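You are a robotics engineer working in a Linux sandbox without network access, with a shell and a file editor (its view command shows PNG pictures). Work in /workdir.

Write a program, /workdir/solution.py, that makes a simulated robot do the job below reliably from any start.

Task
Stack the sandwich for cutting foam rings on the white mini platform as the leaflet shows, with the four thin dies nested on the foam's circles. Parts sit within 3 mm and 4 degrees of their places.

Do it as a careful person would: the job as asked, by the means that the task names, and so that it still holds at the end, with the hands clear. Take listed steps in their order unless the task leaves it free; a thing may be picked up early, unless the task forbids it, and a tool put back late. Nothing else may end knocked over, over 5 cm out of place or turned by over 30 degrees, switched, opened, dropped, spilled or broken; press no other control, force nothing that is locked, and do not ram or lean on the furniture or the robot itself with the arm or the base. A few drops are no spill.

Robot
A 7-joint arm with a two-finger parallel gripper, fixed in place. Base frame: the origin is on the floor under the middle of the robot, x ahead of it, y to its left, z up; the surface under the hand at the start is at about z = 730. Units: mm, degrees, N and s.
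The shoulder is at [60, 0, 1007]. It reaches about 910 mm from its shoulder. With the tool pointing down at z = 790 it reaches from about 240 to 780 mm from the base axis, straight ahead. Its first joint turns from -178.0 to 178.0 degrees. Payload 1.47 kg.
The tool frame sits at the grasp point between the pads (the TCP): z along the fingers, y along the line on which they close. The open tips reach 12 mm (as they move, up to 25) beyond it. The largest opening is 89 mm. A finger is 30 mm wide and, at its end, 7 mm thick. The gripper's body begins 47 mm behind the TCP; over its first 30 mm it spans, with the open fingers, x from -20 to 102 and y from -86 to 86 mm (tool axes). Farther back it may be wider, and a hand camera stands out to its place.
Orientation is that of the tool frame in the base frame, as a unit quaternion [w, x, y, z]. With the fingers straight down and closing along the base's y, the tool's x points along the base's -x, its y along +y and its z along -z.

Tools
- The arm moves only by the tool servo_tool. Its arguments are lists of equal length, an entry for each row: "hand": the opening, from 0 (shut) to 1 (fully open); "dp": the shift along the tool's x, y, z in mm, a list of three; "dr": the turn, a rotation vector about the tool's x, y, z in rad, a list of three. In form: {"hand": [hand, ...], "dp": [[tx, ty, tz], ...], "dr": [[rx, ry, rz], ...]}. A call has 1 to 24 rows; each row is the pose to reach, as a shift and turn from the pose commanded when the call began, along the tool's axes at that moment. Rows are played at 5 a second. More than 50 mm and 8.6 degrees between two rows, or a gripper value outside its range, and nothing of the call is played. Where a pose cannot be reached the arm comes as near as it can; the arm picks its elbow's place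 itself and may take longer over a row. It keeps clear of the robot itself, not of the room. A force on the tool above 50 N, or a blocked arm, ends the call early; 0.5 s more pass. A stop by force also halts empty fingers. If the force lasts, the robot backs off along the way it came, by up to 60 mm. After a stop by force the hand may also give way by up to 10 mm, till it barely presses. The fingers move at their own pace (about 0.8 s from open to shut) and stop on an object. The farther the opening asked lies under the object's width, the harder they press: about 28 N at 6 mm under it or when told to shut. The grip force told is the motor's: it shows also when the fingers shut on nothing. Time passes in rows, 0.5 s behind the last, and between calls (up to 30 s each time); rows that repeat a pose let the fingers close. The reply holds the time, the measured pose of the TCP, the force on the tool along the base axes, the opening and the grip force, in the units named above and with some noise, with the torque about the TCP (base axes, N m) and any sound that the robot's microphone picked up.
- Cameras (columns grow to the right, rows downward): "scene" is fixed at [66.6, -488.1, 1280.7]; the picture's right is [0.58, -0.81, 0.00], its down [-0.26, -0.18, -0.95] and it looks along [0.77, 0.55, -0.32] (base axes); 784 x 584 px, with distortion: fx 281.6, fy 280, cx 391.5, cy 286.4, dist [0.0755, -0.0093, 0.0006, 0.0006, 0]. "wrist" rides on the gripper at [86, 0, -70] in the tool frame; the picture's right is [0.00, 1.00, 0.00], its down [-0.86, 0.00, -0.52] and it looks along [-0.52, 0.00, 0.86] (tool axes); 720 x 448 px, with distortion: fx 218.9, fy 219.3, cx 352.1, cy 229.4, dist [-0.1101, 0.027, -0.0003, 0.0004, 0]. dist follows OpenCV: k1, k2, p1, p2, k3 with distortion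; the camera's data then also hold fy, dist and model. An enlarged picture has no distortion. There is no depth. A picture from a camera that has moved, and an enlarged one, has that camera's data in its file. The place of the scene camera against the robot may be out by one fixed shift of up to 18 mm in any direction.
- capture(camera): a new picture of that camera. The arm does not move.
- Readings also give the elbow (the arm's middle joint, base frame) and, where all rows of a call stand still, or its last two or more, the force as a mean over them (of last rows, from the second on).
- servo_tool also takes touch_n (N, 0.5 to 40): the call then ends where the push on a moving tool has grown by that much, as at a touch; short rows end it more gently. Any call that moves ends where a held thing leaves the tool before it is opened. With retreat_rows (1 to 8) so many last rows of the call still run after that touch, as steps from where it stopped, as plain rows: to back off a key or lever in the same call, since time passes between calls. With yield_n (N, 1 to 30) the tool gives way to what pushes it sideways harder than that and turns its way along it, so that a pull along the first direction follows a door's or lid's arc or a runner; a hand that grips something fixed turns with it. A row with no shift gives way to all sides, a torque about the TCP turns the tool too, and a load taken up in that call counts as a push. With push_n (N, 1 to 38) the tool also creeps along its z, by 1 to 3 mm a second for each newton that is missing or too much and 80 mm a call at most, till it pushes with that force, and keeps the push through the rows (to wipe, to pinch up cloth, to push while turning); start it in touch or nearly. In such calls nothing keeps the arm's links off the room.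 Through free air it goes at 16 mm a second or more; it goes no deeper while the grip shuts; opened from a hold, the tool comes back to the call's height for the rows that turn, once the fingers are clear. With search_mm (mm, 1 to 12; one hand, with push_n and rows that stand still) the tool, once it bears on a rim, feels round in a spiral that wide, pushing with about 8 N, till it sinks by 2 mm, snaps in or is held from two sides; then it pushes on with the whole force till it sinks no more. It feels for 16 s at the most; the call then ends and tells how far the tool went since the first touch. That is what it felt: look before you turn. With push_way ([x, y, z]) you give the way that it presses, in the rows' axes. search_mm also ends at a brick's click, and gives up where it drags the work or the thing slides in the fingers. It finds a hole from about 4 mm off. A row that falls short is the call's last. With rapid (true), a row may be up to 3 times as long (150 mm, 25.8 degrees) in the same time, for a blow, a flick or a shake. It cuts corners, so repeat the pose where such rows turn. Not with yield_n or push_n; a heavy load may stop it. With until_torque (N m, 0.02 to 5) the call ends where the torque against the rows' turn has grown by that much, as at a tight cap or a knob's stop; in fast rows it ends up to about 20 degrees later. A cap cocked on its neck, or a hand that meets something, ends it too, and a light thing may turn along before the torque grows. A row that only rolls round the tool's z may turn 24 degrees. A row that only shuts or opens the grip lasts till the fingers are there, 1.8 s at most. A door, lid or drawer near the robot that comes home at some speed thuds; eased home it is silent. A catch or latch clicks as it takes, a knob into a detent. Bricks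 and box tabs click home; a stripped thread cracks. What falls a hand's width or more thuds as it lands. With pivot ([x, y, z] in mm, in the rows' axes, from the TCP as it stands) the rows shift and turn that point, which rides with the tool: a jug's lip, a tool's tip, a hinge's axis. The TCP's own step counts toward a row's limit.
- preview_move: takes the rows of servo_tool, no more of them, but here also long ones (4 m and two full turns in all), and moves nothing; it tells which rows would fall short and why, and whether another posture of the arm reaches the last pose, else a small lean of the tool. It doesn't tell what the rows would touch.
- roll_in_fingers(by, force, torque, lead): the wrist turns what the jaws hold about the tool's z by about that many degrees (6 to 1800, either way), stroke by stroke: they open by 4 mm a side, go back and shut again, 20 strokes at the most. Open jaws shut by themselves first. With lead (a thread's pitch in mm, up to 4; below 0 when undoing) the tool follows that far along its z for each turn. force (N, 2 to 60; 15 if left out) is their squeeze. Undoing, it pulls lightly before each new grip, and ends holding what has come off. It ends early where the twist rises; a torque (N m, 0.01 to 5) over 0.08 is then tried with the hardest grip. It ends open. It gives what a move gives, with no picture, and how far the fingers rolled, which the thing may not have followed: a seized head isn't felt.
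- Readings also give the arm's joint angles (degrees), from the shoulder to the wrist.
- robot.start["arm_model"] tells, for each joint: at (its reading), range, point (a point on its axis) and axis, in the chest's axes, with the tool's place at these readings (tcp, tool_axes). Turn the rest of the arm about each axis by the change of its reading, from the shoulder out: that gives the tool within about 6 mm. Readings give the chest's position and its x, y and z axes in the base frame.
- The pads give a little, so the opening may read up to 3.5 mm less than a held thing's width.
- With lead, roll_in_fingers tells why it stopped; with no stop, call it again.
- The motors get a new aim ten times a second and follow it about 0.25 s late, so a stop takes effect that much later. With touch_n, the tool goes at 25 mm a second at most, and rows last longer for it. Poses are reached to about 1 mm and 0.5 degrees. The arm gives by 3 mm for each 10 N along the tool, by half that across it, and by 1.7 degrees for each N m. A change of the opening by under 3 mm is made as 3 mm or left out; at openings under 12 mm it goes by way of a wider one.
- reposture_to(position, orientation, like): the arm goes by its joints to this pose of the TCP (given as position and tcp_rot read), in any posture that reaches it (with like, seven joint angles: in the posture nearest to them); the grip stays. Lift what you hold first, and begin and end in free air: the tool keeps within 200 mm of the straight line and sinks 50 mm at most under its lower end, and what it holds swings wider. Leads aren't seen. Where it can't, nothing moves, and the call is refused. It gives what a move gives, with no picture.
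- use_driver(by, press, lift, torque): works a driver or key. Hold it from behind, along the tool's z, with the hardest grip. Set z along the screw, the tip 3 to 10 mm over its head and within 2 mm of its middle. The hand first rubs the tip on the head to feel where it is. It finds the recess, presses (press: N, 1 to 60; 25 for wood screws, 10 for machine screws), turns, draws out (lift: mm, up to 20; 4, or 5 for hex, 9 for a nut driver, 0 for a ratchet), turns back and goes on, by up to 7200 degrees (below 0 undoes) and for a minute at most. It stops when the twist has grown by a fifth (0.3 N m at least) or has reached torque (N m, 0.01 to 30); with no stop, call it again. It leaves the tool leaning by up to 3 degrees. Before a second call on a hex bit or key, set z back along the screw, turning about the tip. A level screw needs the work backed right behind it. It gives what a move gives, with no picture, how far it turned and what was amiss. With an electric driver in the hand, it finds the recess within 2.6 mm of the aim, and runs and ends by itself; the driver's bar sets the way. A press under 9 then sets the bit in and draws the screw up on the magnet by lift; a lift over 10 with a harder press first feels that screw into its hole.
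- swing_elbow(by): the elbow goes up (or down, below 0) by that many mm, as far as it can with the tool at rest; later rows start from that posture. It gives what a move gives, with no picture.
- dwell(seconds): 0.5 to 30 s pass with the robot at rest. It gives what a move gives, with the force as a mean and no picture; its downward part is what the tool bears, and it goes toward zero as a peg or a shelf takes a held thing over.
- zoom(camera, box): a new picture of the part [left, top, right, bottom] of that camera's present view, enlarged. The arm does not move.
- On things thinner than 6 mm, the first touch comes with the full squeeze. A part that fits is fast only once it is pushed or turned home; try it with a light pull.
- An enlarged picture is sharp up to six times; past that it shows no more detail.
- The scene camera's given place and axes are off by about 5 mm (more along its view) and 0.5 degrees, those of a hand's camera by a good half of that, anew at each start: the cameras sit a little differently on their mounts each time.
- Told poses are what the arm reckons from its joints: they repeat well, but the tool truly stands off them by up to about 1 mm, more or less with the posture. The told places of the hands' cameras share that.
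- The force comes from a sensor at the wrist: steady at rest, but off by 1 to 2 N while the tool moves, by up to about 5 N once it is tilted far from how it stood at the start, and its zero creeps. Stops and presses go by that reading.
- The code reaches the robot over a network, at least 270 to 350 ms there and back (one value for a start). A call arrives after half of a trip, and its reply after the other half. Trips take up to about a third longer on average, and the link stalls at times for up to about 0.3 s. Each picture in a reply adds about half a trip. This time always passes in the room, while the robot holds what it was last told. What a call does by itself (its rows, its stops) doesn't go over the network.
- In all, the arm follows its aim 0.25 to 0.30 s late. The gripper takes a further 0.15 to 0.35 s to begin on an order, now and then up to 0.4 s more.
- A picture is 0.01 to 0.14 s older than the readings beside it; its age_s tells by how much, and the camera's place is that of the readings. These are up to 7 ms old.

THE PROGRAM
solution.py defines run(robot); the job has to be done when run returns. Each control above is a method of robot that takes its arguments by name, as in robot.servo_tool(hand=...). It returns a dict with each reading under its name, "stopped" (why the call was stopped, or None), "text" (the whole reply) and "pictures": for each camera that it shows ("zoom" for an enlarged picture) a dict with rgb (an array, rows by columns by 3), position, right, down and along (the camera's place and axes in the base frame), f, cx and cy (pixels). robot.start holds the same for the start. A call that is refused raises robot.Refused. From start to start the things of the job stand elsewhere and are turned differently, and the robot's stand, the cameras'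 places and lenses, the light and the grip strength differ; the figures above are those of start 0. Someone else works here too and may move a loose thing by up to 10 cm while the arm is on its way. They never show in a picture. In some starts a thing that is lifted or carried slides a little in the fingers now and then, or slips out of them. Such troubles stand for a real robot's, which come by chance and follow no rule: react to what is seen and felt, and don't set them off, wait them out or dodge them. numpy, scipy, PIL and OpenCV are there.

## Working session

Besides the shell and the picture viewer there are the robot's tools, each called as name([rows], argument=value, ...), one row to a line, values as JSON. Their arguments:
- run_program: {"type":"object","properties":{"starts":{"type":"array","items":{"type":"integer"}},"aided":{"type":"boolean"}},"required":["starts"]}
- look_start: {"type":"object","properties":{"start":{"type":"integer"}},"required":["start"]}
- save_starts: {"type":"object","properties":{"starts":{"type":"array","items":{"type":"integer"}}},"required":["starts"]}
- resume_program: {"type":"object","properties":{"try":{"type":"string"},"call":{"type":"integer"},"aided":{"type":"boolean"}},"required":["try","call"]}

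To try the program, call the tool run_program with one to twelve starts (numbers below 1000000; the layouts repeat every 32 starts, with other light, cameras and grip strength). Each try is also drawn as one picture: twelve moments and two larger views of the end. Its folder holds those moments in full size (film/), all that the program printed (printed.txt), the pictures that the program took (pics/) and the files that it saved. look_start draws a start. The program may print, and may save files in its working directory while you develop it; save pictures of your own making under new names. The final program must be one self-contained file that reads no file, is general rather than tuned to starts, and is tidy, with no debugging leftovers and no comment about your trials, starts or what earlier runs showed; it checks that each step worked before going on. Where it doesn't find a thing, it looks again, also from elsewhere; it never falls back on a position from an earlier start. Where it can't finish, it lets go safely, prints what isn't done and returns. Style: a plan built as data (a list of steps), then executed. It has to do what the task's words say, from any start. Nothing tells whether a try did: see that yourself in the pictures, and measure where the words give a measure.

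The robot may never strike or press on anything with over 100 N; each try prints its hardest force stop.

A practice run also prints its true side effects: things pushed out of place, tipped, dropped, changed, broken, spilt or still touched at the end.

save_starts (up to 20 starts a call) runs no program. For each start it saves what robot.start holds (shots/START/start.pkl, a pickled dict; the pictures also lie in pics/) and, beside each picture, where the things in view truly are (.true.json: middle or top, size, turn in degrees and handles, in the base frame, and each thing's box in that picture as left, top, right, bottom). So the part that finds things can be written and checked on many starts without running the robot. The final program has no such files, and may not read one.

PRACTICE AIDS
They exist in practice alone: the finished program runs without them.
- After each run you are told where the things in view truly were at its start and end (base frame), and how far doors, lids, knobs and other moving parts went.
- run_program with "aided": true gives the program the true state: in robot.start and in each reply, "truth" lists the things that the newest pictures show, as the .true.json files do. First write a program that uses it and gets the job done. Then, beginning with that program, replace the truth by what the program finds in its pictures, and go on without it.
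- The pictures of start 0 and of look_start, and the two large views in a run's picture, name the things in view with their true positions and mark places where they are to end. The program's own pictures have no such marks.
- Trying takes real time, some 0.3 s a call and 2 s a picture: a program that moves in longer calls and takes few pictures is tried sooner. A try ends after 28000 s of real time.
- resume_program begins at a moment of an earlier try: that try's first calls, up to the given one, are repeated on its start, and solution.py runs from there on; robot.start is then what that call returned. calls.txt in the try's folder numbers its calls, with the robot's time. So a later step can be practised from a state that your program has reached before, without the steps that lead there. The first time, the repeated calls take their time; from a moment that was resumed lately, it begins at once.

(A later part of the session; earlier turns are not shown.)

run_program(starts=[52,53,54,55,56,57,58,59,60,61,62,63])

```text
start 52: the program ran to its end; ended at 297 s after 172 calls; force stops 0; side effects: none; picture: runs/015_start52/film.png
truly, at the start (base frame, mm): black card spacer middle [592.0, -220.0, 756.0], turned -90.0 degrees; green mini pad middle [592.0, 130.0, 757.0], turned -90.0 degrees; marked foam strip middle [592.0, -320.0, 757.0], turned -90.0 degrees; tiny copper circle die middle [630.0, -410.0, 757.0], turned -90.0 degrees; small copper circle die middle [555.0, 220.0, 757.0], turned -90.0 degrees; medium copper circle die middle [555.0, -410.0, 757.0], turned -90.0 degrees; large copper circle die middle [630.0, 220.0, 757.0], turned -90.0 degrees; clear mini pad middle [592.0, 30.0, 757.0], turned -90.0 degrees;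 white mini platform middle [592.0, -95.0, 752.0], turned -90.0 degrees; thin die board middle [620.0, -95.0, 750.0], turned -90.0 degrees; die sandwich leaflet middle [860.0, -73.0, 863.0], turned -89.0 degrees
truly, at the end (base frame, mm): black card spacer middle [593.0, -94.0, 757.0], turned -90.0 degrees; green mini pad middle [592.0, -95.0, 759.0], turned -90.0 degrees; marked foam strip middle [592.0, -95.0, 762.0], turned -90.0 degrees; tiny copper circle die middle [592.0, -95.0, 763.0], turned -89.0 degrees; small copper circle die middle [592.0, -94.0, 763.0], turned -90.0 degrees; medium copper circle die middle [592.0, -95.0, 763.0], turned -90.0 degrees; large copper circle die middle [591.0, -95.0, 763.0], turned -90.0 degrees; clear mini pad middle [591.0, -95.0, 765.0], turned -90.0 degrees; white mini platform middle [592.0, -95.0, 752.0], turned -90.0 degrees; thin die board middle [620.0, -95.0, 750.0], turned -90.0 degrees; die sandwich leaflet middle [860.0, -73.0, 863.0], turned -89.0 degrees
The sandwich is stacked.

start 53: the program ran to its end; ended at 304 s after 168 calls; force stops 0; side effects: none; picture: runs/015_start53/film.png
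truly, at the start (base frame, mm): black card spacer middle [610.0, 298.0, 756.0], turned -45.0 degrees; green mini pad middle [362.0, 546.0, 757.0], turned -45.0 degrees; marked foam strip middle [680.0, 228.0, 757.0], turned -45.0 degrees; small copper circle die middle [272.0, 583.0, 757.0], turned -45.0 degrees; medium copper circle die middle [718.0, 138.0, 757.0], turned -45.0 degrees; large copper circle die middle [325.0, 636.0, 757.0], turned -45.0 degrees; clear mini pad middle [433.0, 475.0, 757.0], turned -45.0 degrees; white mini platform middle [521.0, 387.0, 752.0], turned -45.0 degrees; thin die board middle [541.0, 407.0, 750.0], turned -45.0 degrees
truly, at the end (base frame, mm): black card spacer middle [521.0, 387.0, 757.0], turned -45.0 degrees; green mini pad middle [521.0, 386.0, 759.0], turned -45.0 degrees; marked foam strip middle [521.0, 386.0, 762.0], turned -45.0 degrees; tiny copper circle die middle [521.0, 386.0, 763.0], turned -45.0 degrees; small copper circle die middle [522.0, 386.0, 763.0], turned -45.0 degrees; medium copper circle die middle [521.0, 386.0, 763.0], turned -45.0 degrees; large copper circle die middle [521.0, 386.0, 763.0], turned -45.0 degrees; clear mini pad middle [522.0, 387.0, 765.0], turned -45.0 degrees; white mini platform middle [521.0, 387.0, 752.0], turned -45.0 degrees; thin die board middle [541.0, 407.0, 750.0], turned -45.0 degrees; die sandwich leaflet middle [777.0, 559.0, 863.0], turned -47.0 degrees
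The sandwich is stacked.

start 54: the program ran to its end; ended at 304 s after 174 calls; force stops 0; side effects: none; picture: runs/015_start54/film.png
truly, at the start (base frame, mm): black card spacer middle [539.0, 369.0, 756.0], turned -45.0 degrees; green mini pad middle [291.0, 617.0, 757.0], turned -45.0 degrees; marked foam strip middle [610.0, 298.0, 757.0], turned -45.0 degrees; small copper circle die middle [202.0, 654.0, 757.0], turned -45.0 degrees; medium copper circle die middle [647.0, 209.0, 757.0], turned -45.0 degrees; large copper circle die middle [255.0, 707.0, 757.0], turned -45.0 degrees; clear mini pad middle [362.0, 546.0, 757.0], turned -45.0 degrees; white mini platform middle [450.0, 457.0, 752.0], turned -45.0 degrees; thin die board middle [470.0, 477.0, 750.0], turned -45.0 degrees
truly, at the end (base frame, mm): black card spacer middle [450.0, 457.0, 757.0], turned -45.0 degrees; green mini pad middle [450.0, 457.0, 759.0], turned -45.0 degrees; marked foam strip middle [450.0, 458.0, 762.0], turned -45.0 degrees; tiny copper circle die middle [450.0, 457.0, 763.0], turned -45.0 degrees; small copper circle die middle [450.0, 457.0, 763.0], turned -45.0 degrees; medium copper circle die middle [449.0, 457.0, 763.0], turned -45.0 degrees; large copper circle die middle [449.0, 457.0, 763.0], turned -45.0 degrees; clear mini pad middle [451.0, 457.0, 765.0], turned -45.0 degrees; white mini platform middle [450.0, 458.0, 752.0], turned -45.0 degrees; thin die board middle [470.0, 477.0, 750.0], turned -45.0 degrees; die sandwich leaflet middle [667.0, 672.0, 863.0], turned -50.0 degrees
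The sandwich is stacked.

start 55: the program ran to its end; ended at 307 s after 172 calls; force stops 0; side effects: none; picture: runs/015_start55/film.png
truly, at the start (base frame, mm): black card spacer middle [592.0, -270.0, 756.0], turned -90.0 degrees; green mini pad middle [592.0, 80.0, 757.0], turned -90.0 degrees; marked foam strip middle [592.0, -370.0, 757.0], turned -90.0 degrees; small copper circle die middle [555.0, 170.0, 757.0], turned -90.0 degrees; medium copper circle die middle [555.0, -460.0, 757.0], turned -90.0 degrees; large copper circle die middle [630.0, 170.0, 757.0], turned -90.0 degrees; clear mini pad middle [592.0, -20.0, 757.0], turned -90.0 degrees; white mini platform middle [592.0, -145.0, 752.0], turned -90.0 degrees; thin die board middle [620.0, -145.0, 750.0], turned -90.0 degrees
truly, at the end (base frame, mm): green mini pad middle [592.0, -145.0, 759.0], turned -90.0 degrees; marked foam strip middle [592.0, -145.0, 762.0], turned -90.0 degrees; tiny copper circle die middle [591.0, -146.0, 763.0], turned -84.0 degrees; small copper circle die middle [592.0, -146.0, 763.0], turned -90.0 degrees; medium copper circle die middle [592.0, -146.0, 763.0], turned -90.0 degrees; large copper circle die middle [591.0, -145.0, 763.0], turned -90.0 degrees; clear mini pad middle [592.0, -145.0, 765.0], turned -90.0 degrees; white mini platform middle [592.0, -145.0, 752.0], turned -90.0 degrees; thin die board middle [620.0, -145.0, 750.0], turned -90.0 degrees; die sandwich leaflet middle [884.0, -230.0, 863.0], turned -84.0 degrees
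The sandwich is stacked.

start 56: the program ran to its end; ended at 304 s after 164 calls; force stops 0; side effects: none; picture: runs/015_start56/film.png
truly, at the start (base frame, mm): black card spacer middle [592.0, -170.0, 756.0], turned -90.0 degrees; green mini pad middle [592.0, 180.0, 757.0], turned -90.0 degrees; marked foam strip middle [592.0, -270.0, 757.0], turned -90.0 degrees; tiny copper circle die middle [630.0, -360.0, 757.0], turned -90.0 degrees; small copper circle die middle [555.0, 270.0, 757.0], turned -90.0 degrees; medium copper circle die middle [555.0, -360.0, 757.0], turned -90.0 degrees; large copper circle die middle [630.0, 270.0, 757.0], turned -90.0 degrees; clear mini pad middle [592.0, 80.0, 757.0], turned -90.0 degrees; white mini platform middle [592.0, -45.0, 752.0], turned -90.0 degrees; thin die board middle [620.0, -45.0, 750.0], turned -90.0 degrees; yellow t-shirt middle [635.0, 466.0, 758.0], its own corners (two of the hem, then the upper outer ends) [[698.0, 448.0, 732.0], [669.0, 535.0, 732.0], [639.0, 562.0, 731.0], [679.0, 384.0, 731.0]], the middle of its top edge [535.0, 487.0, 732.0], 21% lying open
truly, at the end (base frame, mm): black card spacer middle [592.0, -45.0, 757.0], turned -90.0 degrees; green mini pad middle [592.0, -45.0, 759.0], turned -90.0 degrees; marked foam strip middle [592.0, -44.0, 762.0], turned -90.0 degrees; tiny copper circle die middle [593.0, -44.0, 763.0], turned -90.0 degrees; small copper circle die middle [592.0, -44.0, 763.0], turned -90.0 degrees; medium copper circle die middle [592.0, -44.0, 763.0], turned -90.0 degrees; large copper circle die middle [592.0, -44.0, 763.0], turned -90.0 degrees; clear mini pad middle [592.0, -45.0, 765.0], turned -90.0 degrees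; white mini platform middle [592.0, -45.0, 752.0], turned -90.0 degrees; thin die board middle [620.0, -45.0, 750.0], turned -90.0 degrees; die sandwich leaflet middle [885.0, -37.0, 863.0], turned -87.0 degrees
The sandwich is stacked.

start 57: the program ran to its end; ended at 305 s after 171 calls; force stops 0; side effects: none; picture: runs/015_start57/film.png
truly, at the start (base frame, mm): black card spacer middle [542.0, -320.0, 756.0], turned -90.0 degrees; green mini pad middle [542.0, 30.0, 757.0], turned -90.0 degrees; marked foam strip middle [542.0, -420.0, 757.0], turned -90.0 degrees; tiny copper circle die middle [580.0, -510.0, 757.0], turned -90.0 degrees; small copper circle die middle [505.0, 120.0, 757.0], turned -90.0 degrees; medium copper circle die middle [505.0, -510.0, 757.0], turned -90.0 degrees; large copper circle die middle [580.0, 120.0, 757.0], turned -90.0 degrees; clear mini pad middle [542.0, -70.0, 757.0], turned -90.0 degrees; white mini platform middle [542.0, -195.0, 752.0], turned -90.0 degrees; thin die board middle [570.0, -195.0, 750.0], turned -90.0 degrees; die sandwich leaflet middle [839.0, -292.0, 863.0], turned -83.0 degrees
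truly, at the end (base frame, mm): black card spacer middle [543.0, -195.0, 757.0], turned -90.0 degrees; green mini pad middle [542.0, -195.0, 759.0], turned -90.0 degrees; marked foam strip middle [542.0, -195.0, 762.0], turned -90.0 degrees; tiny copper circle die middle [542.0, -195.0, 763.0], turned -90.0 degrees; small copper circle die middle [542.0, -195.0, 763.0], turned -90.0 degrees; medium copper circle die middle [542.0, -195.0, 763.0], turned -90.0 degrees; large copper circle die middle [541.0, -195.0, 763.0], turned -90.0 degrees; clear mini pad middle [542.0, -195.0, 765.0], turned -90.0 degrees; white mini platform middle [542.0, -195.0, 752.0], turned -90.0 degrees; thin die board middle [570.0, -195.0, 750.0], turned -90.0 degrees; die sandwich leaflet middle [839.0, -292.0, 863.0], turned -83.0 degrees
The sandwich is stacked.

start 58: the program ran to its end; ended at 311 s after 170 calls; force stops 0; side effects: none; picture: runs/015_start58/film.png
truly, at the start (base frame, mm): black card spacer middle [592.0, -120.0, 756.0], turned -90.0 degrees; green mini pad middle [592.0, 230.0, 757.0], turned -90.0 degrees; marked foam strip middle [592.0, -220.0, 757.0], turned -90.0 degrees; tiny copper circle die middle [630.0, -310.0, 757.0], turned -90.0 degrees; small copper circle die middle [555.0, 320.0, 757.0], turned -90.0 degrees; medium copper circle die middle [555.0, -310.0, 757.0], turned -90.0 degrees; large copper circle die middle [630.0, 320.0, 757.0], turned -90.0 degrees; clear mini pad middle [592.0, 130.0, 757.0], turned -90.0 degrees; white mini platform middle [592.0, 5.0, 752.0], turned -90.0 degrees; thin die board middle [620.0, 5.0, 750.0], turned -90.0 degrees
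truly, at the end (base frame, mm): black card spacer middle [592.0, 5.0, 757.0], turned -90.0 degrees; green mini pad middle [592.0, 5.0, 759.0], turned -90.0 degrees; marked foam strip middle [592.0, 6.0, 762.0], turned -90.0 degrees; tiny copper circle die middle [592.0, 6.0, 763.0], turned -90.0 degrees; small copper circle die middle [592.0, 6.0, 763.0], turned -90.0 degrees; medium copper circle die middle [592.0, 6.0, 763.0], turned -90.0 degrees; large copper circle die middle [592.0, 6.0, 763.0], turned -90.0 degrees; clear mini pad middle [592.0, 5.0, 765.0], turned -90.0 degrees; white mini platform middle [592.0, 5.0, 752.0], turned -90.0 degrees; thin die board middle [620.0, 5.0, 750.0], turned -90.0 degrees; die sandwich leaflet middle [879.0, 1.0, 863.0], turned -91.0 degrees
The sandwich is stacked.

start 59: the program ran to its end; ended at 308 s after 169 calls; force stops 0; side effects: none; picture: runs/015_start59/film.png
truly, at the start (base frame, mm): black card spacer middle [539.0, 369.0, 756.0], turned -45.0 degrees; green mini pad middle [291.0, 617.0, 757.0], turned -45.0 degrees; marked foam strip middle [610.0, 298.0, 757.0], turned -45.0 degrees; small copper circle die middle [202.0, 654.0, 757.0], turned -45.0 degrees; medium copper circle die middle [647.0, 209.0, 757.0], turned -45.0 degrees; large copper circle die middle [255.0, 707.0, 757.0], turned -45.0 degrees; clear mini pad middle [362.0, 546.0, 757.0], turned -45.0 degrees; white mini platform middle [450.0, 457.0, 752.0], turned -45.0 degrees; thin die board middle [470.0, 477.0, 750.0], turned -45.0 degrees
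truly, at the end (base frame, mm): black card spacer middle [451.0, 458.0, 757.0], turned -45.0 degrees; green mini pad middle [450.0, 457.0, 759.0], turned -45.0 degrees; marked foam strip middle [450.0, 457.0, 762.0], turned -45.0 degrees; tiny copper circle die middle [450.0, 458.0, 763.0], turned -38.0 degrees; small copper circle die middle [450.0, 458.0, 763.0], turned -45.0 degrees; medium copper circle die middle [450.0, 457.0, 763.0], turned -45.0 degrees; large copper circle die middle [450.0, 457.0, 763.0], turned -45.0 degrees; clear mini pad middle [451.0, 458.0, 765.0], turned -45.0 degrees; white mini platform middle [451.0, 457.0, 752.0], turned -45.0 degrees; thin die board middle [470.0, 477.0, 750.0], turned -45.0 degrees; die sandwich leaflet middle [728.0, 590.0, 863.0], turned -47.0 degrees
The sandwich is stacked.

start 60: the program ran to its end; ended at 302 s after 170 calls; force stops 0; side effects: none; picture: runs/015_start60/film.png
truly, at the start (base frame, mm): black card spacer middle [574.0, 334.0, 756.0], turned -45.0 degrees; green mini pad middle [327.0, 581.0, 757.0], turned -45.0 degrees; marked foam strip middle [645.0, 263.0, 757.0], turned -45.0 degrees; tiny copper circle die middle [735.0, 226.0, 757.0], turned -45.0 degrees; small copper circle die middle [237.0, 619.0, 757.0], turned -45.0 degrees; medium copper circle die middle [682.0, 173.0, 757.0], turned -45.0 degrees; large copper circle die middle [290.0, 672.0, 757.0], turned -45.0 degrees; clear mini pad middle [397.0, 511.0, 757.0], turned -45.0 degrees; white mini platform middle [486.0, 422.0, 752.0], turned -45.0 degrees; thin die board middle [506.0, 442.0, 750.0], turned -45.0 degrees
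truly, at the end (base frame, mm): black card spacer middle [486.0, 422.0, 757.0], turned -45.0 degrees; green mini pad middle [485.0, 422.0, 759.0], turned -45.0 degrees; marked foam strip middle [485.0, 422.0, 762.0], turned -45.0 degrees; tiny copper circle die middle [485.0, 421.0, 763.0], turned -45.0 degrees; small copper circle die middle [486.0, 421.0, 763.0], turned -45.0 degrees; medium copper circle die middle [485.0, 422.0, 763.0], turned -45.0 degrees; large copper circle die middle [485.0, 421.0, 763.0], turned -45.0 degrees; clear mini pad middle [486.0, 422.0, 765.0], turned -45.0 degrees; white mini platform middle [486.0, 422.0, 752.0], turned -45.0 degrees; thin die board middle [506.0, 442.0, 750.0], turned -45.0 degrees; die sandwich leaflet middle [670.0, 630.0, 863.0], turned -45.0 degrees
The sandwich is stacked.

start 61: the program ran to its end; ended at 291 s after 165 calls; force stops 0; side effects: none; picture: runs/015_start61/film.png
truly, at the start (base frame, mm): black card spacer middle [539.0, 369.0, 756.0], turned -45.0 degrees; green mini pad middle [291.0, 617.0, 757.0], turned -45.0 degrees; marked foam strip middle [610.0, 298.0, 757.0], turned -45.0 degrees; tiny copper circle die middle [700.0, 262.0, 757.0], turned -45.0 degrees; small copper circle die middle [202.0, 654.0, 757.0], turned -45.0 degrees; medium copper circle die middle [647.0, 209.0, 757.0], turned -45.0 degrees; large copper circle die middle [255.0, 707.0, 757.0], turned -45.0 degrees; clear mini pad middle [362.0, 546.0, 757.0], turned -45.0 degrees; white mini platform middle [450.0, 457.0, 752.0], turned -45.0 degrees; thin die board middle [470.0, 477.0, 750.0], turned -45.0 degrees
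truly, at the end (base frame, mm): black card spacer middle [451.0, 458.0, 757.0], turned -45.0 degrees; green mini pad middle [450.0, 458.0, 759.0], turned -45.0 degrees; marked foam strip middle [450.0, 457.0, 762.0], turned -45.0 degrees; tiny copper circle die middle [451.0, 457.0, 763.0], turned -45.0 degrees; small copper circle die middle [450.0, 457.0, 763.0], turned -45.0 degrees; medium copper circle die middle [450.0, 457.0, 763.0], turned -45.0 degrees; large copper circle die middle [450.0, 457.0, 763.0], turned -45.0 degrees; clear mini pad middle [451.0, 457.0, 765.0], turned -45.0 degrees; white mini platform middle [451.0, 458.0, 752.0], turned -45.0 degrees; thin die board middle [470.0, 477.0, 750.0], turned -45.0 degrees; die sandwich leaflet middle [681.0, 647.0, 863.0], turned -51.0 degrees
The sandwich is stacked.

start 62: the program ran to its end; ended at 285 s after 166 calls; force stops 0; side effects: none; picture: runs/015_start62/film.png
truly, at the start (base frame, mm): black card spacer middle [592.0, -270.0, 756.0], turned -90.0 degrees; green mini pad middle [592.0, 80.0, 757.0], turned -90.0 degrees; marked foam strip middle [592.0, -370.0, 757.0], turned -90.0 degrees; tiny copper circle die middle [630.0, -460.0, 757.0], turned -90.0 degrees; small copper circle die middle [555.0, 170.0, 757.0], turned -90.0 degrees; medium copper circle die middle [555.0, -460.0, 757.0], turned -90.0 degrees; large copper circle die middle [630.0, 170.0, 757.0], turned -90.0 degrees; clear mini pad middle [592.0, -20.0, 757.0], turned -90.0 degrees; white mini platform middle [592.0, -145.0, 752.0], turned -90.0 degrees; thin die board middle [620.0, -145.0, 750.0], turned -90.0 degrees
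truly, at the end (base frame, mm): black card spacer middle [592.0, -145.0, 757.0], turned -90.0 degrees; green mini pad middle [592.0, -145.0, 759.0], turned -90.0 degrees; marked foam strip middle [592.0, -145.0, 762.0], turned -90.0 degrees; tiny copper circle die middle [591.0, -145.0, 763.0], turned -90.0 degrees; small copper circle die middle [591.0, -145.0, 763.0], turned -90.0 degrees; medium copper circle die middle [591.0, -145.0, 763.0], turned -90.0 degrees; large copper circle die middle [591.0, -145.0, 763.0], turned -90.0 degrees; clear mini pad middle [592.0, -145.0, 765.0], turned -90.0 degrees; white mini platform middle [592.0, -145.0, 752.0], turned -90.0 degrees; thin die board middle [620.0, -145.0, 750.0], turned -90.0 degrees; die sandwich leaflet middle [897.0, -113.0, 863.0], turned -85.0 degrees
The sandwich is stacked.

start 63: the program ran to its end; ended at 322 s after 184 calls; force stops 0; side effects: none; picture: runs/015_start63/film.png
truly, at the start (base frame, mm): black card spacer middle [592.0, -270.0, 756.0], turned -90.0 degrees; green mini pad middle [592.0, 80.0, 757.0], turned -90.0 degrees; marked foam strip middle [592.0, -370.0, 757.0], turned -90.0 degrees; tiny copper circle die middle [630.0, -460.0, 757.0], turned -90.0 degrees; small copper circle die middle [555.0, 170.0, 757.0], turned -90.0 degrees; medium copper circle die middle [555.0, -460.0, 757.0], turned -90.0 degrees; large copper circle die middle [630.0, 170.0, 757.0], turned -90.0 degrees; clear mini pad middle [592.0, -20.0, 757.0], turned -90.0 degrees; white mini platform middle [592.0, -145.0, 752.0], turned -90.0 degrees; thin die board middle [620.0, -145.0, 750.0], turned -90.0 degrees
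truly, at the end (base frame, mm): black card spacer middle [593.0, -145.0, 757.0], turned -90.0 degrees; green mini pad middle [592.0, -145.0, 759.0], turned -90.0 degrees; marked foam strip middle [592.0, -145.0, 762.0], turned -90.0 degrees; tiny copper circle die middle [592.0, -145.0, 763.0], turned -90.0 degrees; small copper circle die middle [591.0, -145.0, 763.0], turned -90.0 degrees; medium copper circle die middle [591.0, -145.0, 763.0], turned -90.0 degrees; large copper circle die middle [590.0, -145.0, 763.0], turned -90.0 degrees; clear mini pad middle [592.0, -145.0, 765.0], turned -90.0 degrees; white mini platform middle [592.0, -145.0, 752.0], turned -90.0 degrees; thin die board middle [620.0, -145.0, 750.0], turned -90.0 degrees; die sandwich leaflet middle [893.0, -239.0, 863.0], turned -93.0 degrees
The sandwich is stacked.
```

```bash
cd /workdir; ls; cat mk.sh; wc -l src/*.py; cat src/a_head.py src/b_view.py
```

```text
body.py
body_aided.py
cal.pkl
cal2.pkl
dev.py
devtail.py
head.py
lib.py
mk.sh
mont.py
pics
runs
shots
slides.py
solution.py
src
start0
stats.py
t1.py
t2.py
t3.py
t4.py
t5.py
t6.py
t7.py
t8.py
t9.py
tab.py
#!/bin/bash
cd /workdir
if [ "$1" = final ]; then cat src/*.py > solution.py; else cat src/*.py $2 devtail.py > solution.py; fi
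python -c "import solution" && rm -f out.txt
  153 src/a_head.py
  164 src/b_view.py
   74 src/c_board.py
  172 src/d_parts.py
  117 src/e_arm.py
  328 src/f_job.py
 1008 total
"""Stack the die-cutting sandwich on the white mini platform, in the leaflet's order.

All lengths are in mm, angles in degrees and forces in N; places are in the base frame.
"""
import math
from dataclasses import dataclass

import cv2
import numpy as np
from scipy.optimize import least_squares
from scipy.spatial.transform import Rotation

# The things of the job.
TABLE_Z = 730.0
BOARD = (240.0, 740.0, 17.0)        # depth, length, thickness of the gridded board
GRID_PITCH = 25.0
MAT_COLOUR = np.array([130.0, 148.0, 148.0])    # pictures are balanced to give the board's mat this hue
PLATE = (124.0, 58.0)               # length and width of the platform and of every plate
RING_WALL = 3.0
REST_HEIGHT = 9.0                   # risers and pedestals hold the parts this far over the board
GUIDE_HEIGHT = 13.0                 # the corner guides' tops over the platform
UP = np.array([0.0, 0.0, 1.0])

# The robot.
SHOULDER = np.array([60.0, 0.0, 1007.0])
FULL_OPENING = 88.9
FINGER_HALF_WIDTH = 15.2
GRIP_DEPTH = 7.0                    # the fingertips reach this far under a part's top face
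LEANS = (0.0, 10.0, 14.0, 18.0, 22.0, 26.0, 30.0)
TRIES = 4


@dataclass(frozen=True)
class Part:
    name: str
    look: str                       # black, green, white, clear or copper
    width: float
    thickness: float
    squeeze: float = 2.0            # how far under its width the jaws are asked to close

    @property
    def is_ring(self):
        return self.look == "copper"

    @property
    def is_faint(self):
        """Its edges show well against the mat only."""
        return self.look in ("black", "clear")


PLATFORM = Part("white platform", "white", PLATE[1], 10.0)
SPACER = Part("black card spacer", "black", PLATE[1], 1.0, squeeze=1.0)
GREEN_PAD = Part("green pad", "green", PLATE[1], 3.0)
FOAM = Part("foam strip", "white", PLATE[1], 2.0, squeeze=4.0)
DIES = [Part(f"{size} die", "copper", width, 1.0)
        for size, width in (("tiny", 19.0), ("small", 30.0), ("medium", 41.0), ("large", 52.0))]
CLEAR_PAD = Part("clear pad", "clear", PLATE[1], 3.0)


# ---------------------------------------------------------------- geometry

def turn(axis, degrees):
    return Rotation.from_euler(axis, degrees, degrees=True).as_matrix()


def wrap(degrees, period=360.0):
    return (degrees + period / 2) % period - period / 2


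def unit(vectors):
    return vectors / np.linalg.norm(vectors, axis=-1, keepdims=True)


@dataclass(frozen=True)
class Pose:
    """A flat thing's place: the middle of its top face and its axes (x along a plate's length)."""
    at: np.ndarray
    axes: np.ndarray

    @staticmethod
    def level(x, y, z, yaw):
        return Pose(np.array([x, y, z], float), turn("z", yaw))

    @property
    def yaw(self):
        return math.degrees(math.atan2(self.axes[1, 0], self.axes[0, 0]))

    @property
    def tilt(self):
        return math.degrees(math.acos(min(1.0, abs(self.axes[2, 2]))))

    def world(self, local):
        return self.at + np.asarray(local, float) @ self.axes.T

    def local(self, world):
        return (np.asarray(world, float) - self.at) @ self.axes

    def moved(self, change):
        """Shifted by change[:3] and turned by the rotation vector change[3:], both in its own axes."""
        spin = Rotation.from_rotvec(np.radians(change[3:])).as_matrix()
        return Pose(self.world(change[:3]), self.axes @ spin)

    def shifted(self, offset):
        return Pose(self.at + offset, self.axes)

    def at_height(self, z):
        return self.shifted((z - self.at[2]) * UP)

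    def carrying(self, inner):
        """The pose in the base frame of something that has the pose inner in this one's axes."""
        return Pose(self.world(inner.at), self.axes @ inner.axes)

    def inverse(self):
        return Pose(self.local(np.zeros(3)), self.axes.T)


def gap(first, second):
    """The level distance between two poses."""
    return float(np.linalg.norm((first.at - second.at)[:2]))


def rectangle(length, width, spacing, margin):
    """Points on a rectangle's sides, short of its corners, and their outward normals."""
    points, normals = [], []
    for axis, half, span in ((0, length / 2, width / 2), (1, width / 2, length / 2)):
        for sign in (-1.0, 1.0):
            for s in np.linspace(margin - span, span - margin, int(2 * (span - margin) / spacing) + 1):
                normal = sign * np.eye(3)[axis]
                points.append(half * normal + s * np.eye(3)[1 - axis])
                normals.append(normal)
    return np.array(points), np.array(normals)


def circle(radius, count):
    """Points on a circle and their outward normals."""
    angles = (np.arange(count) + 0.5) * 2 * np.pi / count
    normals = np.stack([np.cos(angles), np.sin(angles), np.zeros(count)], axis=1)
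    return radius * normals, normals


def grid_lines(spacing):
    """Points on the board's printed lines, between their crossings, and the normals to the lines."""
    points, normals = [], []
    counts = [int((size / 2 - 15) // GRID_PITCH) for size in BOARD[:2]]
    for axis in (0, 1):
        span = counts[1 - axis] * GRID_PITCH
        for line in range(-counts[axis], counts[axis] + 1):
            for s in np.arange(spacing / 2 - span, span, spacing):
                points.append(line * GRID_PITCH * np.eye(3)[axis] + s * np.eye(3)[1 - axis])
                normals.append(np.eye(3)[axis])
    return np.array(points), np.array(normals)


# ---------------------------------------------------------------- pictures

def told_camera(picture):
    axes = np.array([picture["right"], picture["down"], picture["along"]], float).T
    return Pose(np.array(picture["position"], float), axes)


@dataclass(frozen=True)
class Mount:
    """How the true camera differs from the told one."""
    shift: np.ndarray               # fixed in the base frame
    change: np.ndarray              # shift and turn in the camera's own axes
    gains: tuple = (1.0, 1.0, 1.0)  # these undo its colour cast

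    @staticmethod
    def as_told():
        return Mount(np.zeros(3), np.zeros(6))

    def camera(self, picture):
        told = told_camera(picture)
        return Pose(told.at + self.shift, told.axes).moved(self.change)


class View:
    """A picture with its camera."""

    def __init__(self, picture, mount):
        self.picture = picture
        self.rgb = picture["rgb"] * np.array(mount.gains, np.float32)
        self.camera = mount.camera(picture)

    def pixels(self, points):
        p = self.picture
        seen = self.camera.local(points)
        depth = np.maximum(seen[..., 2], 1e-3)
        x, y = seen[..., 0] / depth, seen[..., 1] / depth
        outside = x * x + y * y > 6.0
        if p.get("dist") is not None:
            k1, k2, p1, p2, k3 = p["dist"]
            r2 = np.minimum(x * x + y * y, 6.0)
            gain = 1 + r2 * (k1 + r2 * (k2 + r2 * k3))
            x, y = (x * gain + 2 * p1 * x * y + p2 * (r2 + 2 * x * x),
                    y * gain + 2 * p2 * x * y + p1 * (r2 + 2 * y * y))
        found = np.stack([p["cx"] + p["f"] * x, p["cy"] + p.get("fy", p["f"]) * y], axis=-1)
        found[outside] = -1000.0
        return found

    def colours(self, points, blur=0.0):
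        """The colours at a two-dimensional array of points; NaN outside the picture."""
        where = self.pixels(points).astype(np.float32)
        rgb = cv2.GaussianBlur(self.rgb, (0, 0), blur) if blur > 0.4 else self.rgb
        return cv2.remap(rgb, where[..., 0], where[..., 1], cv2.INTER_LINEAR,
                         borderMode=cv2.BORDER_CONSTANT, borderValue=(np.nan,) * 3)

    def pixel_size(self, point):
        return float(np.linalg.norm(point - self.camera.at) / self.picture["f"])

    def plan_view(self, pose, half_x, half_y, cell):
        """The picture laid out on a pose's plane: rows run along its x, columns along its y."""
        nx, ny = round(half_x / cell), round(half_y / cell)
        x, y = np.mgrid[-nx:nx + 1, -ny:ny + 1] * cell
        points = pose.world(np.stack([x, y, np.zeros_like(x)], axis=-1))
        return self.colours(points, min(0.4 * cell / self.pixel_size(pose.at), 2.0))


def brightness(rgb):
    return np.log(rgb.mean(axis=-1) + 8.0)


def warmth(rgb):
    """Red against blue: high on copper and wood, low on the board's mat, lowest on the teal guides."""
    return np.log((rgb[..., 0] + 8.0) / (rgb[..., 2] + 8.0))


def greenness(rgb):
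    return np.log((rgb[..., 1] + 8.0) / (rgb[..., 0] + 8.0))


def green_light(rgb):
    """Bright or green: glare takes the green pad's hue away, but not its light."""
    return np.log(rgb[..., 1] + 8.0) + np.minimum(greenness(rgb), 0.3)


def whiteness(rgb):
    return np.log(rgb.min(axis=-1) + 8.0)


def blackness(rgb):
    """Dark and without the mat's green, so that the card stands out from its own shadow."""
    return -np.clip(greenness(rgb), 0.02, 0.2) - 0.12 * np.log(rgb.mean(axis=-1) + 60.0)


def tint(rgb):
    """The clear pad's faint blue, weighed so that shadows leave it unchanged."""
    return -warmth(rgb) - 0.09 * brightness(rgb)


def rolled(values, by, axis):
    """values[i + by] along an axis; NaN beyond the ends."""
    result = np.roll(values, -by, axis)
    ends = [slice(None)] * values.ndim
    ends[axis] = slice(-by, None) if by > 0 else slice(None, -by)
    result[tuple(ends)] = np.nan
    return result


def drop(values, span, axis):
    """How much the values fall across each place."""
    return rolled(values, -span, axis) - rolled(values, span, axis)


def step_down(profiles, depth):
    """How much each row's mean over some samples falls across each place."""
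    return np.mean([drop(profiles, span, 1) for span in range(1, depth + 1)], axis=0)


def ridge(values, span, axis):
    """How far each value stands over its neighbours on both sides."""
    return values - np.maximum(rolled(values, -span, axis), rolled(values, span, axis))


@dataclass(frozen=True)
class Marks:
    """Model points matched in a picture: each must lie in a plane through the camera."""
    points: np.ndarray              # in the thing's own axes
    planes: np.ndarray              # plane normals in camera axes, scaled to give pixels
    found: np.ndarray               # which of the model's points were matched

    def misses(self, camera, pose):
        return np.sum(camera.local(pose.world(self.points)) * self.planes, axis=1)


def match(view, pose, points, normals, response, reach, least, smear=0.0):
    """Look along each normal, within reach, for the place where response(colours) peaks."""
    tangents = np.cross(UP, normals)
    centres, across, along = pose.world(points), normals @ pose.axes.T, tangents @ pose.axes.T
    sight = centres - view.camera.at
    pixel = np.linalg.norm(sight, axis=1) / view.picture["f"]
    facing = np.abs(np.sum(unit(np.cross(sight, along)) * across, axis=1))
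    pace = 0.5 * pixel / np.maximum(facing, 0.3)
    count = int(min(reach / pace.min(), 150)) + 16
    offsets = pace[:, None] * np.arange(-count, count + 1)
    line = centres[:, None] + offsets[..., None] * across[:, None]
    colours = np.mean([view.colours(line + s * along[:, None]) for s in np.linspace(-smear, smear, 5)], axis=0)
    strength = np.nan_to_num(response(cv2.GaussianBlur(colours, (5, 1), 1.0)), nan=-1.0)
    within = np.abs(offsets) <= np.maximum(reach, 2 * pace)[:, None]
    best = np.clip(np.argmax(np.where(within, strength, -1.0), axis=1), 1, 2 * count - 1)
    rows = np.arange(len(points))
    before, peak, after = (strength[rows, best + k] for k in (-1, 0, 1))
    found = (peak > least) & (peak >= before) & (peak >= after) & (np.minimum(before, after) > -1.0)
    nudge = 0.5 * (after - before) / np.maximum(2 * peak - before - after, 1e-9)
    hits = centres + (offsets[rows, best] + np.clip(nudge, -1, 1) * pace)[:, None] * across
    planes = unit(np.cross(hits - view.camera.at, along)) @ view.camera.axes / pixel[:, None]
    return Marks(points[found], planes[found], found)


def solve(misses, start, spread, scale):
    """Robust least squares over misses(values); spread is how far each value may stray from zero."""
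    def residuals(values):
        raw = misses(values) / scale
        return np.concatenate([np.sign(raw) * np.sqrt(np.log1p(raw * raw)), values / spread])
    return least_squares(residuals, start, x_scale=np.minimum(spread, 1.0), max_nfev=25).x
```

```bash
cd /workdir; cat src/c_board.py src/d_parts.py
```

```text
# ---------------------------------------------------------------- the board and the camera's mount

def side_scores(falls, half_x, half_y):
    """Mean outward fall along each of a rectangle's four sides, for every place of its middle."""
    scores = []
    for axis, half, span in ((0, half_x, half_y), (1, half_y, half_x)):
        length = 2 * round(0.9 * span) + 1
        mean = cv2.blur(np.nan_to_num(falls[axis]), (length, 1) if axis == 0 else (1, length))
        scores += [np.nan_to_num(sign * rolled(mean, sign * round(half), axis)) for sign in (-1, 1)]
    return np.array(scores)


def find_board(view):
    """The board's rough pose, its x pointing away from the robot, or None."""
    cell, half = 6.0, 1100.0
    best_score, best = 0.0, None
    for yaw in np.arange(0.0, 180.0, 2.0):
        plane = Pose.level(350.0, 0.0, TABLE_Z + BOARD[2], yaw)
        rgb = view.plan_view(plane, half, half, cell)
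        cool = np.where(rgb.mean(axis=-1) > 45.0, -warmth(rgb), np.nan)
        falls = [np.tanh(drop(cool, 2, axis) / 0.25) for axis in (0, 1)]
        sides = side_scores(falls, BOARD[0] / 2 / cell, BOARD[1] / 2 / cell)
        score = (sides[0] + sides[1] + 0.5 * (sides[2] + sides[3]) + np.minimum(sides[0], sides[1])) / 4
        place = np.unravel_index(np.argmax(score), score.shape)
        if score[place] > best_score:
            at = plane.world([*(np.array(place) - score.shape[0] // 2) * cell, 0.0])
            best_score = score[place]
            best = Pose.level(*at, yaw if plane.axes[:, 0] @ at > 0 else yaw - 180.0)
    return best if best_score > 0.45 else None


def board_marks(view, board, reach, with_grid):
    outline = rectangle(BOARD[0], BOARD[1], 12.0, 10.0)
    if not with_grid:
        return match(view, board, *outline, lambda rgb: -drop(warmth(rgb), 4, 1), reach, 0.12, 3.0)

    def printed_line(rgb):
        light = brightness(rgb)
        plain = np.abs(drop(light, 6, 1)) + np.abs(drop(warmth(rgb), 6, 1)) < 0.08
        return np.where(plain, light - 0.5 * (rolled(light, -4, 1) + rolled(light, 4, 1)), 0.0)
    return match(view, board, *grid_lines(GRID_PITCH / 2), printed_line, reach, 0.015, 3.0)


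def told_shift(pictures, tool_places):
    """The fixed level shift that makes the told camera places ride rigidly on the tool."""
    cameras = [told_camera(picture) for picture in pictures]
    terms = np.vstack([np.hstack([np.eye(3)[:, :2], camera.axes]) for camera in cameras])
    gaps = np.concatenate([place - camera.at for camera, place in zip(cameras, tool_places)])
    return np.append(np.linalg.lstsq(terms, gaps, rcond=None)[0][:2], 0.0)


def calibrate(pictures, shift, board):
    """The mount and the board's pose that agree best with pictures from several tool poses, or None."""
    spread = np.array([6.0, 6.0, 8.0, 0.4, 0.4, 0.4, 50.0, 50.0, 3.0, 10.0])
    values = np.zeros(10)

    def unpack(v):
        return Mount(shift, v[:6]), board.moved(np.array([v[6], v[7], v[8], 0.0, 0.0, v[9]]))

    def misses(v):
        mount, pose = unpack(v)
        return np.concatenate([m.misses(mount.camera(picture), pose) for picture, m in zip(pictures, marks)])

    for reach, with_grid, scale in ((30.0, False, 4.0), (10.0, False, 2.0), (5.0, True, 1.0), (2.0, True, 0.6)):
        mount, pose = unpack(values)
        marks = [board_marks(View(picture, mount), pose, reach, with_grid) for picture in pictures]
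        values = solve(misses, values, spread, scale)
    if np.sum(np.abs(misses(values)) < 1.0) < 100 * len(pictures):
        return None
    mount, pose = unpack(values)
    gains = MAT_COLOUR / np.nanmedian(View(pictures[0], mount).plan_view(pose, 110.0, 300.0, 5.0), axis=(0, 1))
    return Mount(shift, mount.change, tuple(gains / gains.mean())), pose


# ---------------------------------------------------------------- finding the parts

# For each look: the quantity that is higher on the part than around it, and by about how much.
CUES = {"black": (blackness, 0.06), "green": (green_light, 0.15), "white": (whiteness, 0.15),
        "copper": (warmth, 0.2), "clear": (tint, 0.02)}


def veil_falls(values, rgb, axis):
    """Steps in the tint that the clear pad could make; it only veils what lies behind it."""
    warm = np.nan_to_num(warmth(rgb)) - warmth(MAT_COLOUR)
    behind = np.maximum(np.maximum(rolled(warm, -2, axis), rolled(warm, 2, axis)) - 0.06, 0.0)
    too_strong = np.abs(drop(values, 2, axis)) > 0.07 + 0.6 * behind
    fall = np.mean([drop(values, span, axis) for span in (1, 2, 3)], axis=0) / (0.012 + 0.2 * behind)
    return np.where(cv2.dilate(too_strong.astype(np.uint8), np.ones((7, 7))), 0.0, fall)


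def plate_scores(view, part, plane, half_x, half_y, cell):
    """How well each of a plate's four sides shows, for every place of its middle on the plane."""
    cue, contrast = CUES[part.look]
    rgb = view.plan_view(plane, half_x, half_y, cell)
    values = np.where(np.isnan(rgb[..., 0]), np.nan, cv2.medianBlur(np.nan_to_num(cue(rgb)), 5))
    falls = [veil_falls(values, rgb, axis) if part.look == "clear" else drop(values, 2, axis) / contrast
             for axis in (0, 1)]
    return side_scores(np.tanh(falls), PLATE[0] / 2 / cell, PLATE[1] / 2 / cell)


def ring_scores(view, part, plane, half_x, half_y, cell):
    """How well each quarter of a ring shows, for every place of its middle on the plane."""
    cue, contrast = CUES[part.look]
    values = cue(view.plan_view(plane, half_x, half_y, cell))

    def seen_from(offset):
        move = np.array([[1.0, 0.0, -offset[1] / cell], [0.0, 1.0, -offset[0] / cell]])
        return cv2.warpAffine(values, move, values.shape[::-1], borderValue=np.nan)
    quarters = np.zeros((4,) + values.shape, np.float32)
    for k, (point, normal) in enumerate(zip(*circle((part.width - RING_WALL) / 2, 24))):
        sides = np.maximum(seen_from(point - RING_WALL * normal), seen_from(point + RING_WALL * normal))
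        quarters[k // 6] += np.nan_to_num(np.tanh((seen_from(point) - sides) / contrast)) / 6
    return quarters


def has_colour(view, part, pose):
    """Whether the middle of a plate has the part's colour, set against the things around it."""
    if part.look in ("clear", "copper"):
        return True
    inside = view.plan_view(pose, 50.0, 22.0, 4.0)
    around = view.plan_view(pose, 70.0, 50.0, 4.0)[:, [0, 1, 2, -3, -2, -1]]
    if np.isnan(inside).all() or np.isnan(around).all():
        return False
    lighter = np.nanmedian(brightness(inside)) - np.nanmedian(brightness(around))
    green = np.nanpercentile(greenness(inside), 85) > greenness(MAT_COLOUR) + 0.02
    if part.look == "black":
        return lighter < -0.25 and not green
    return lighter > -0.2 and green == (part.look == "green")


def search(view, part, plane, reach, yaws=(0.0,), cell=1.0):
    """Scores and poses of the likeliest places of a part on a plane, within reach along its x and y."""
    scores_of = ring_scores if part.is_ring else plate_scores
    rim = np.array([part.width] * 2 if part.is_ring else PLATE) / 2 + 8.0
    peaks = []
    for yaw in (0.0,) if part.is_ring else yaws:
        turned = plane.moved(np.array([0.0, 0.0, 0.0, 0.0, 0.0, yaw]))
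        sides = scores_of(view, part, turned, *(np.abs(turn("z", yaw)[:2, :2]) @ reach + rim), cell)
        score = 0.7 * sides.mean(axis=0) + 0.3 * sides.min(axis=0)
        for _ in range(5):
            place = np.array(np.unravel_index(np.argmax(score), score.shape))
            at = turned.world([*(place - np.array(score.shape) // 2) * cell, 0.0])
            if score.max() > 0.1 and np.all(np.abs(plane.local(at)[:2]) <= np.add(reach, 2.0)):
                peaks.append((float(score.max()), Pose(at, turned.axes)))
            cv2.circle(score, (int(place[1]), int(place[0])), round(10.0 / cell), -1.0, -1)
    return [peak for peak in best_apart(peaks, 10.0) if has_colour(view, part, peak[1])]


def best_apart(peaks, distance):
    """Scored poses, best first, without those that lie near a better one."""
    kept = []
    for score, pose in sorted(peaks, key=lambda peak: -peak[0]):
        if all(gap(pose, other) > distance for _, other in kept):
            kept.append((score, pose))
    return kept


def outline(part, margin=0.0):
    """Points on a part's top edge, or so far outside it, in its own axes."""
    if part.is_ring:
        return circle(part.width / 2 + margin, 16)[0]
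    return rectangle(PLATE[0] + 2 * margin, PLATE[1] + 2 * margin, 20.0, 0.0)[0]


def part_marks(view, part, pose, reach, held):
    """The part's edges as this camera sees them, matched in the picture."""
    if part.is_ring:
        blur = 0.09
        outer, inner = circle(part.width / 2 - blur, 72), circle(part.width / 2 - RING_WALL + blur, 72)
        points, normals = np.vstack([outer[0], inner[0]]), np.vstack([outer[1], -inner[1]])
    else:
        points, normals = rectangle(*PLATE, 2.5, 6.0)
    if held:
        behind_finger = (np.abs(points[:, 1]) > part.width / 2 - 1.5) & (np.abs(points[:, 0] + 10.0) < 35.0)
        points, normals = points[~behind_finger], normals[~behind_finger]
    if part.look not in ("white", "green"):
        wall_shows = np.sum((pose.local(view.camera.at) - points) * normals, axis=1) > 0
        points = points - np.outer(wall_shows, UP) * part.thickness
    cue, contrast = CUES[part.look]
    depth = 10 if part.is_faint else 3
    return match(view, pose, points, normals, lambda rgb: step_down(cue(rgb), depth),
                 reach, 0.5 * contrast, 0.2 if part.is_ring else 2.0)


def print_marks(view, pose, dies, reach):
    """The foam's cross and its circles for these dies, matched in the picture."""
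    arm = np.array([-3.5, -2.5, -1.5, 1.5, 2.5, 3.5])
    shapes = [(np.outer(arm, np.eye(3)[k]), np.tile(np.eye(3)[1 - k], (len(arm), 1))) for k in (0, 1)]
    shapes += [circle(die.width / 2, 72) for die in dies]

    def printed_line(rgb):
        light, warm = brightness(rgb), warmth(rgb)
        plain = (np.abs(drop(light, 7, 1)) < 0.15) & (np.abs(drop(warm, 7, 1)) < 0.1) & (ridge(warm, 7, 1) < 0.15)
        return np.where(plain, 0.5 * (rolled(light, -5, 1) + rolled(light, 5, 1)) - light, 0.0)
    return match(view, pose, *(np.vstack(half) for half in zip(*shapes)), printed_line, reach, 0.04, 0.2)


def refine(view, marks_of, pose, spread, reaches):
    """The share of the edges that agree, and the pose that fits those matched by marks_of(pose, reach)."""
    spread, change = np.array(spread, float), np.zeros(6)
    pixel = view.pixel_size(pose.at)

    def misses(values):
        return marks.misses(view.camera, pose.moved(values))

    for reach in reaches:
        marks = marks_of(pose.moved(change), reach)
        change = solve(misses, change, spread, max(0.6, 0.2 * reach / pixel))
    agreeing = np.abs(misses(change)) < max(1.0, 0.7 * reaches[-1] / pixel)
    return float(agreeing.sum() / len(marks.found)), pose.moved(change)


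def fit_part(view, part, pose, height=0.1, tilt=0.02):
    """Fit a part that lies near this pose; its height and tilt may stray by about so much."""
    spread = (5.0, 5.0, height, tilt, tilt, 0.01 if part.is_ring else 5.0)
    reaches = (1.5, 1.0, 0.6) if part.is_ring else (3.0, 2.0, 1.0)
    return refine(view, lambda at, reach: part_marks(view, part, at, reach, False), pose, spread, reaches)


def fit_held(view, part, pose):
    """Fit a part in the jaws: it may have slid along them, or tipped, since it had this pose."""
    spread = (3.0, 1.0, 2.0, 1.0, 2.0, 0.01) if part.is_ring else (3.0, 1.0, 0.4, 0.2, 0.6, 0.5)
    reaches = (2.0, 1.2, 0.6) if part.is_ring else (3.0, 2.0, 1.0)
    if part.is_ring:
        starts = [pose.shifted(slide * pose.axes[:, 0]) for slide in (0.0, -2.5, 2.5, -5.0, 5.0)]
    else:
        starts = [pose] + [peak[1] for peak in search(view, part, pose, np.array([35.0, 1.0]))[:3]]
    fits = [refine(view, lambda at, reach: part_marks(view, part, at, reach, True), start, spread, reaches)
            for start in starts]
    return max(fits, key=lambda fit: fit[0] - 0.01 * min(np.linalg.norm(fit[1].at - pose.at), 8.0))


def fit_print(view, pose, dies):
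    """Fit the middle of the foam's print, from its cross and its circles for these dies."""
    return refine(view, lambda at, reach: print_marks(view, at, dies, reach), pose,
                  (2.0, 2.0, 0.5, 0.05, 0.05, 0.05), (2.4, 1.0, 0.5))


def has_guides(view, board, pose):
    """Whether teal guides stand at a plate's corners."""
    corners = [[x * (PLATE[0] / 2 + 1.0), y * (PLATE[1] / 2 + 1.0), GUIDE_HEIGHT] for x in (-1, 1) for y in (-1, 1)]
    patches = [warmth(view.plan_view(Pose(pose.world(corner), pose.axes), 9.0, 9.0, 1.0)) for corner in corners]
    mat = np.nanmedian(warmth(view.plan_view(board, 100.0, 300.0, 10.0)))
    return sum(np.mean(patch < mat - 0.3) > 0.1 for patch in patches) >= 3
```

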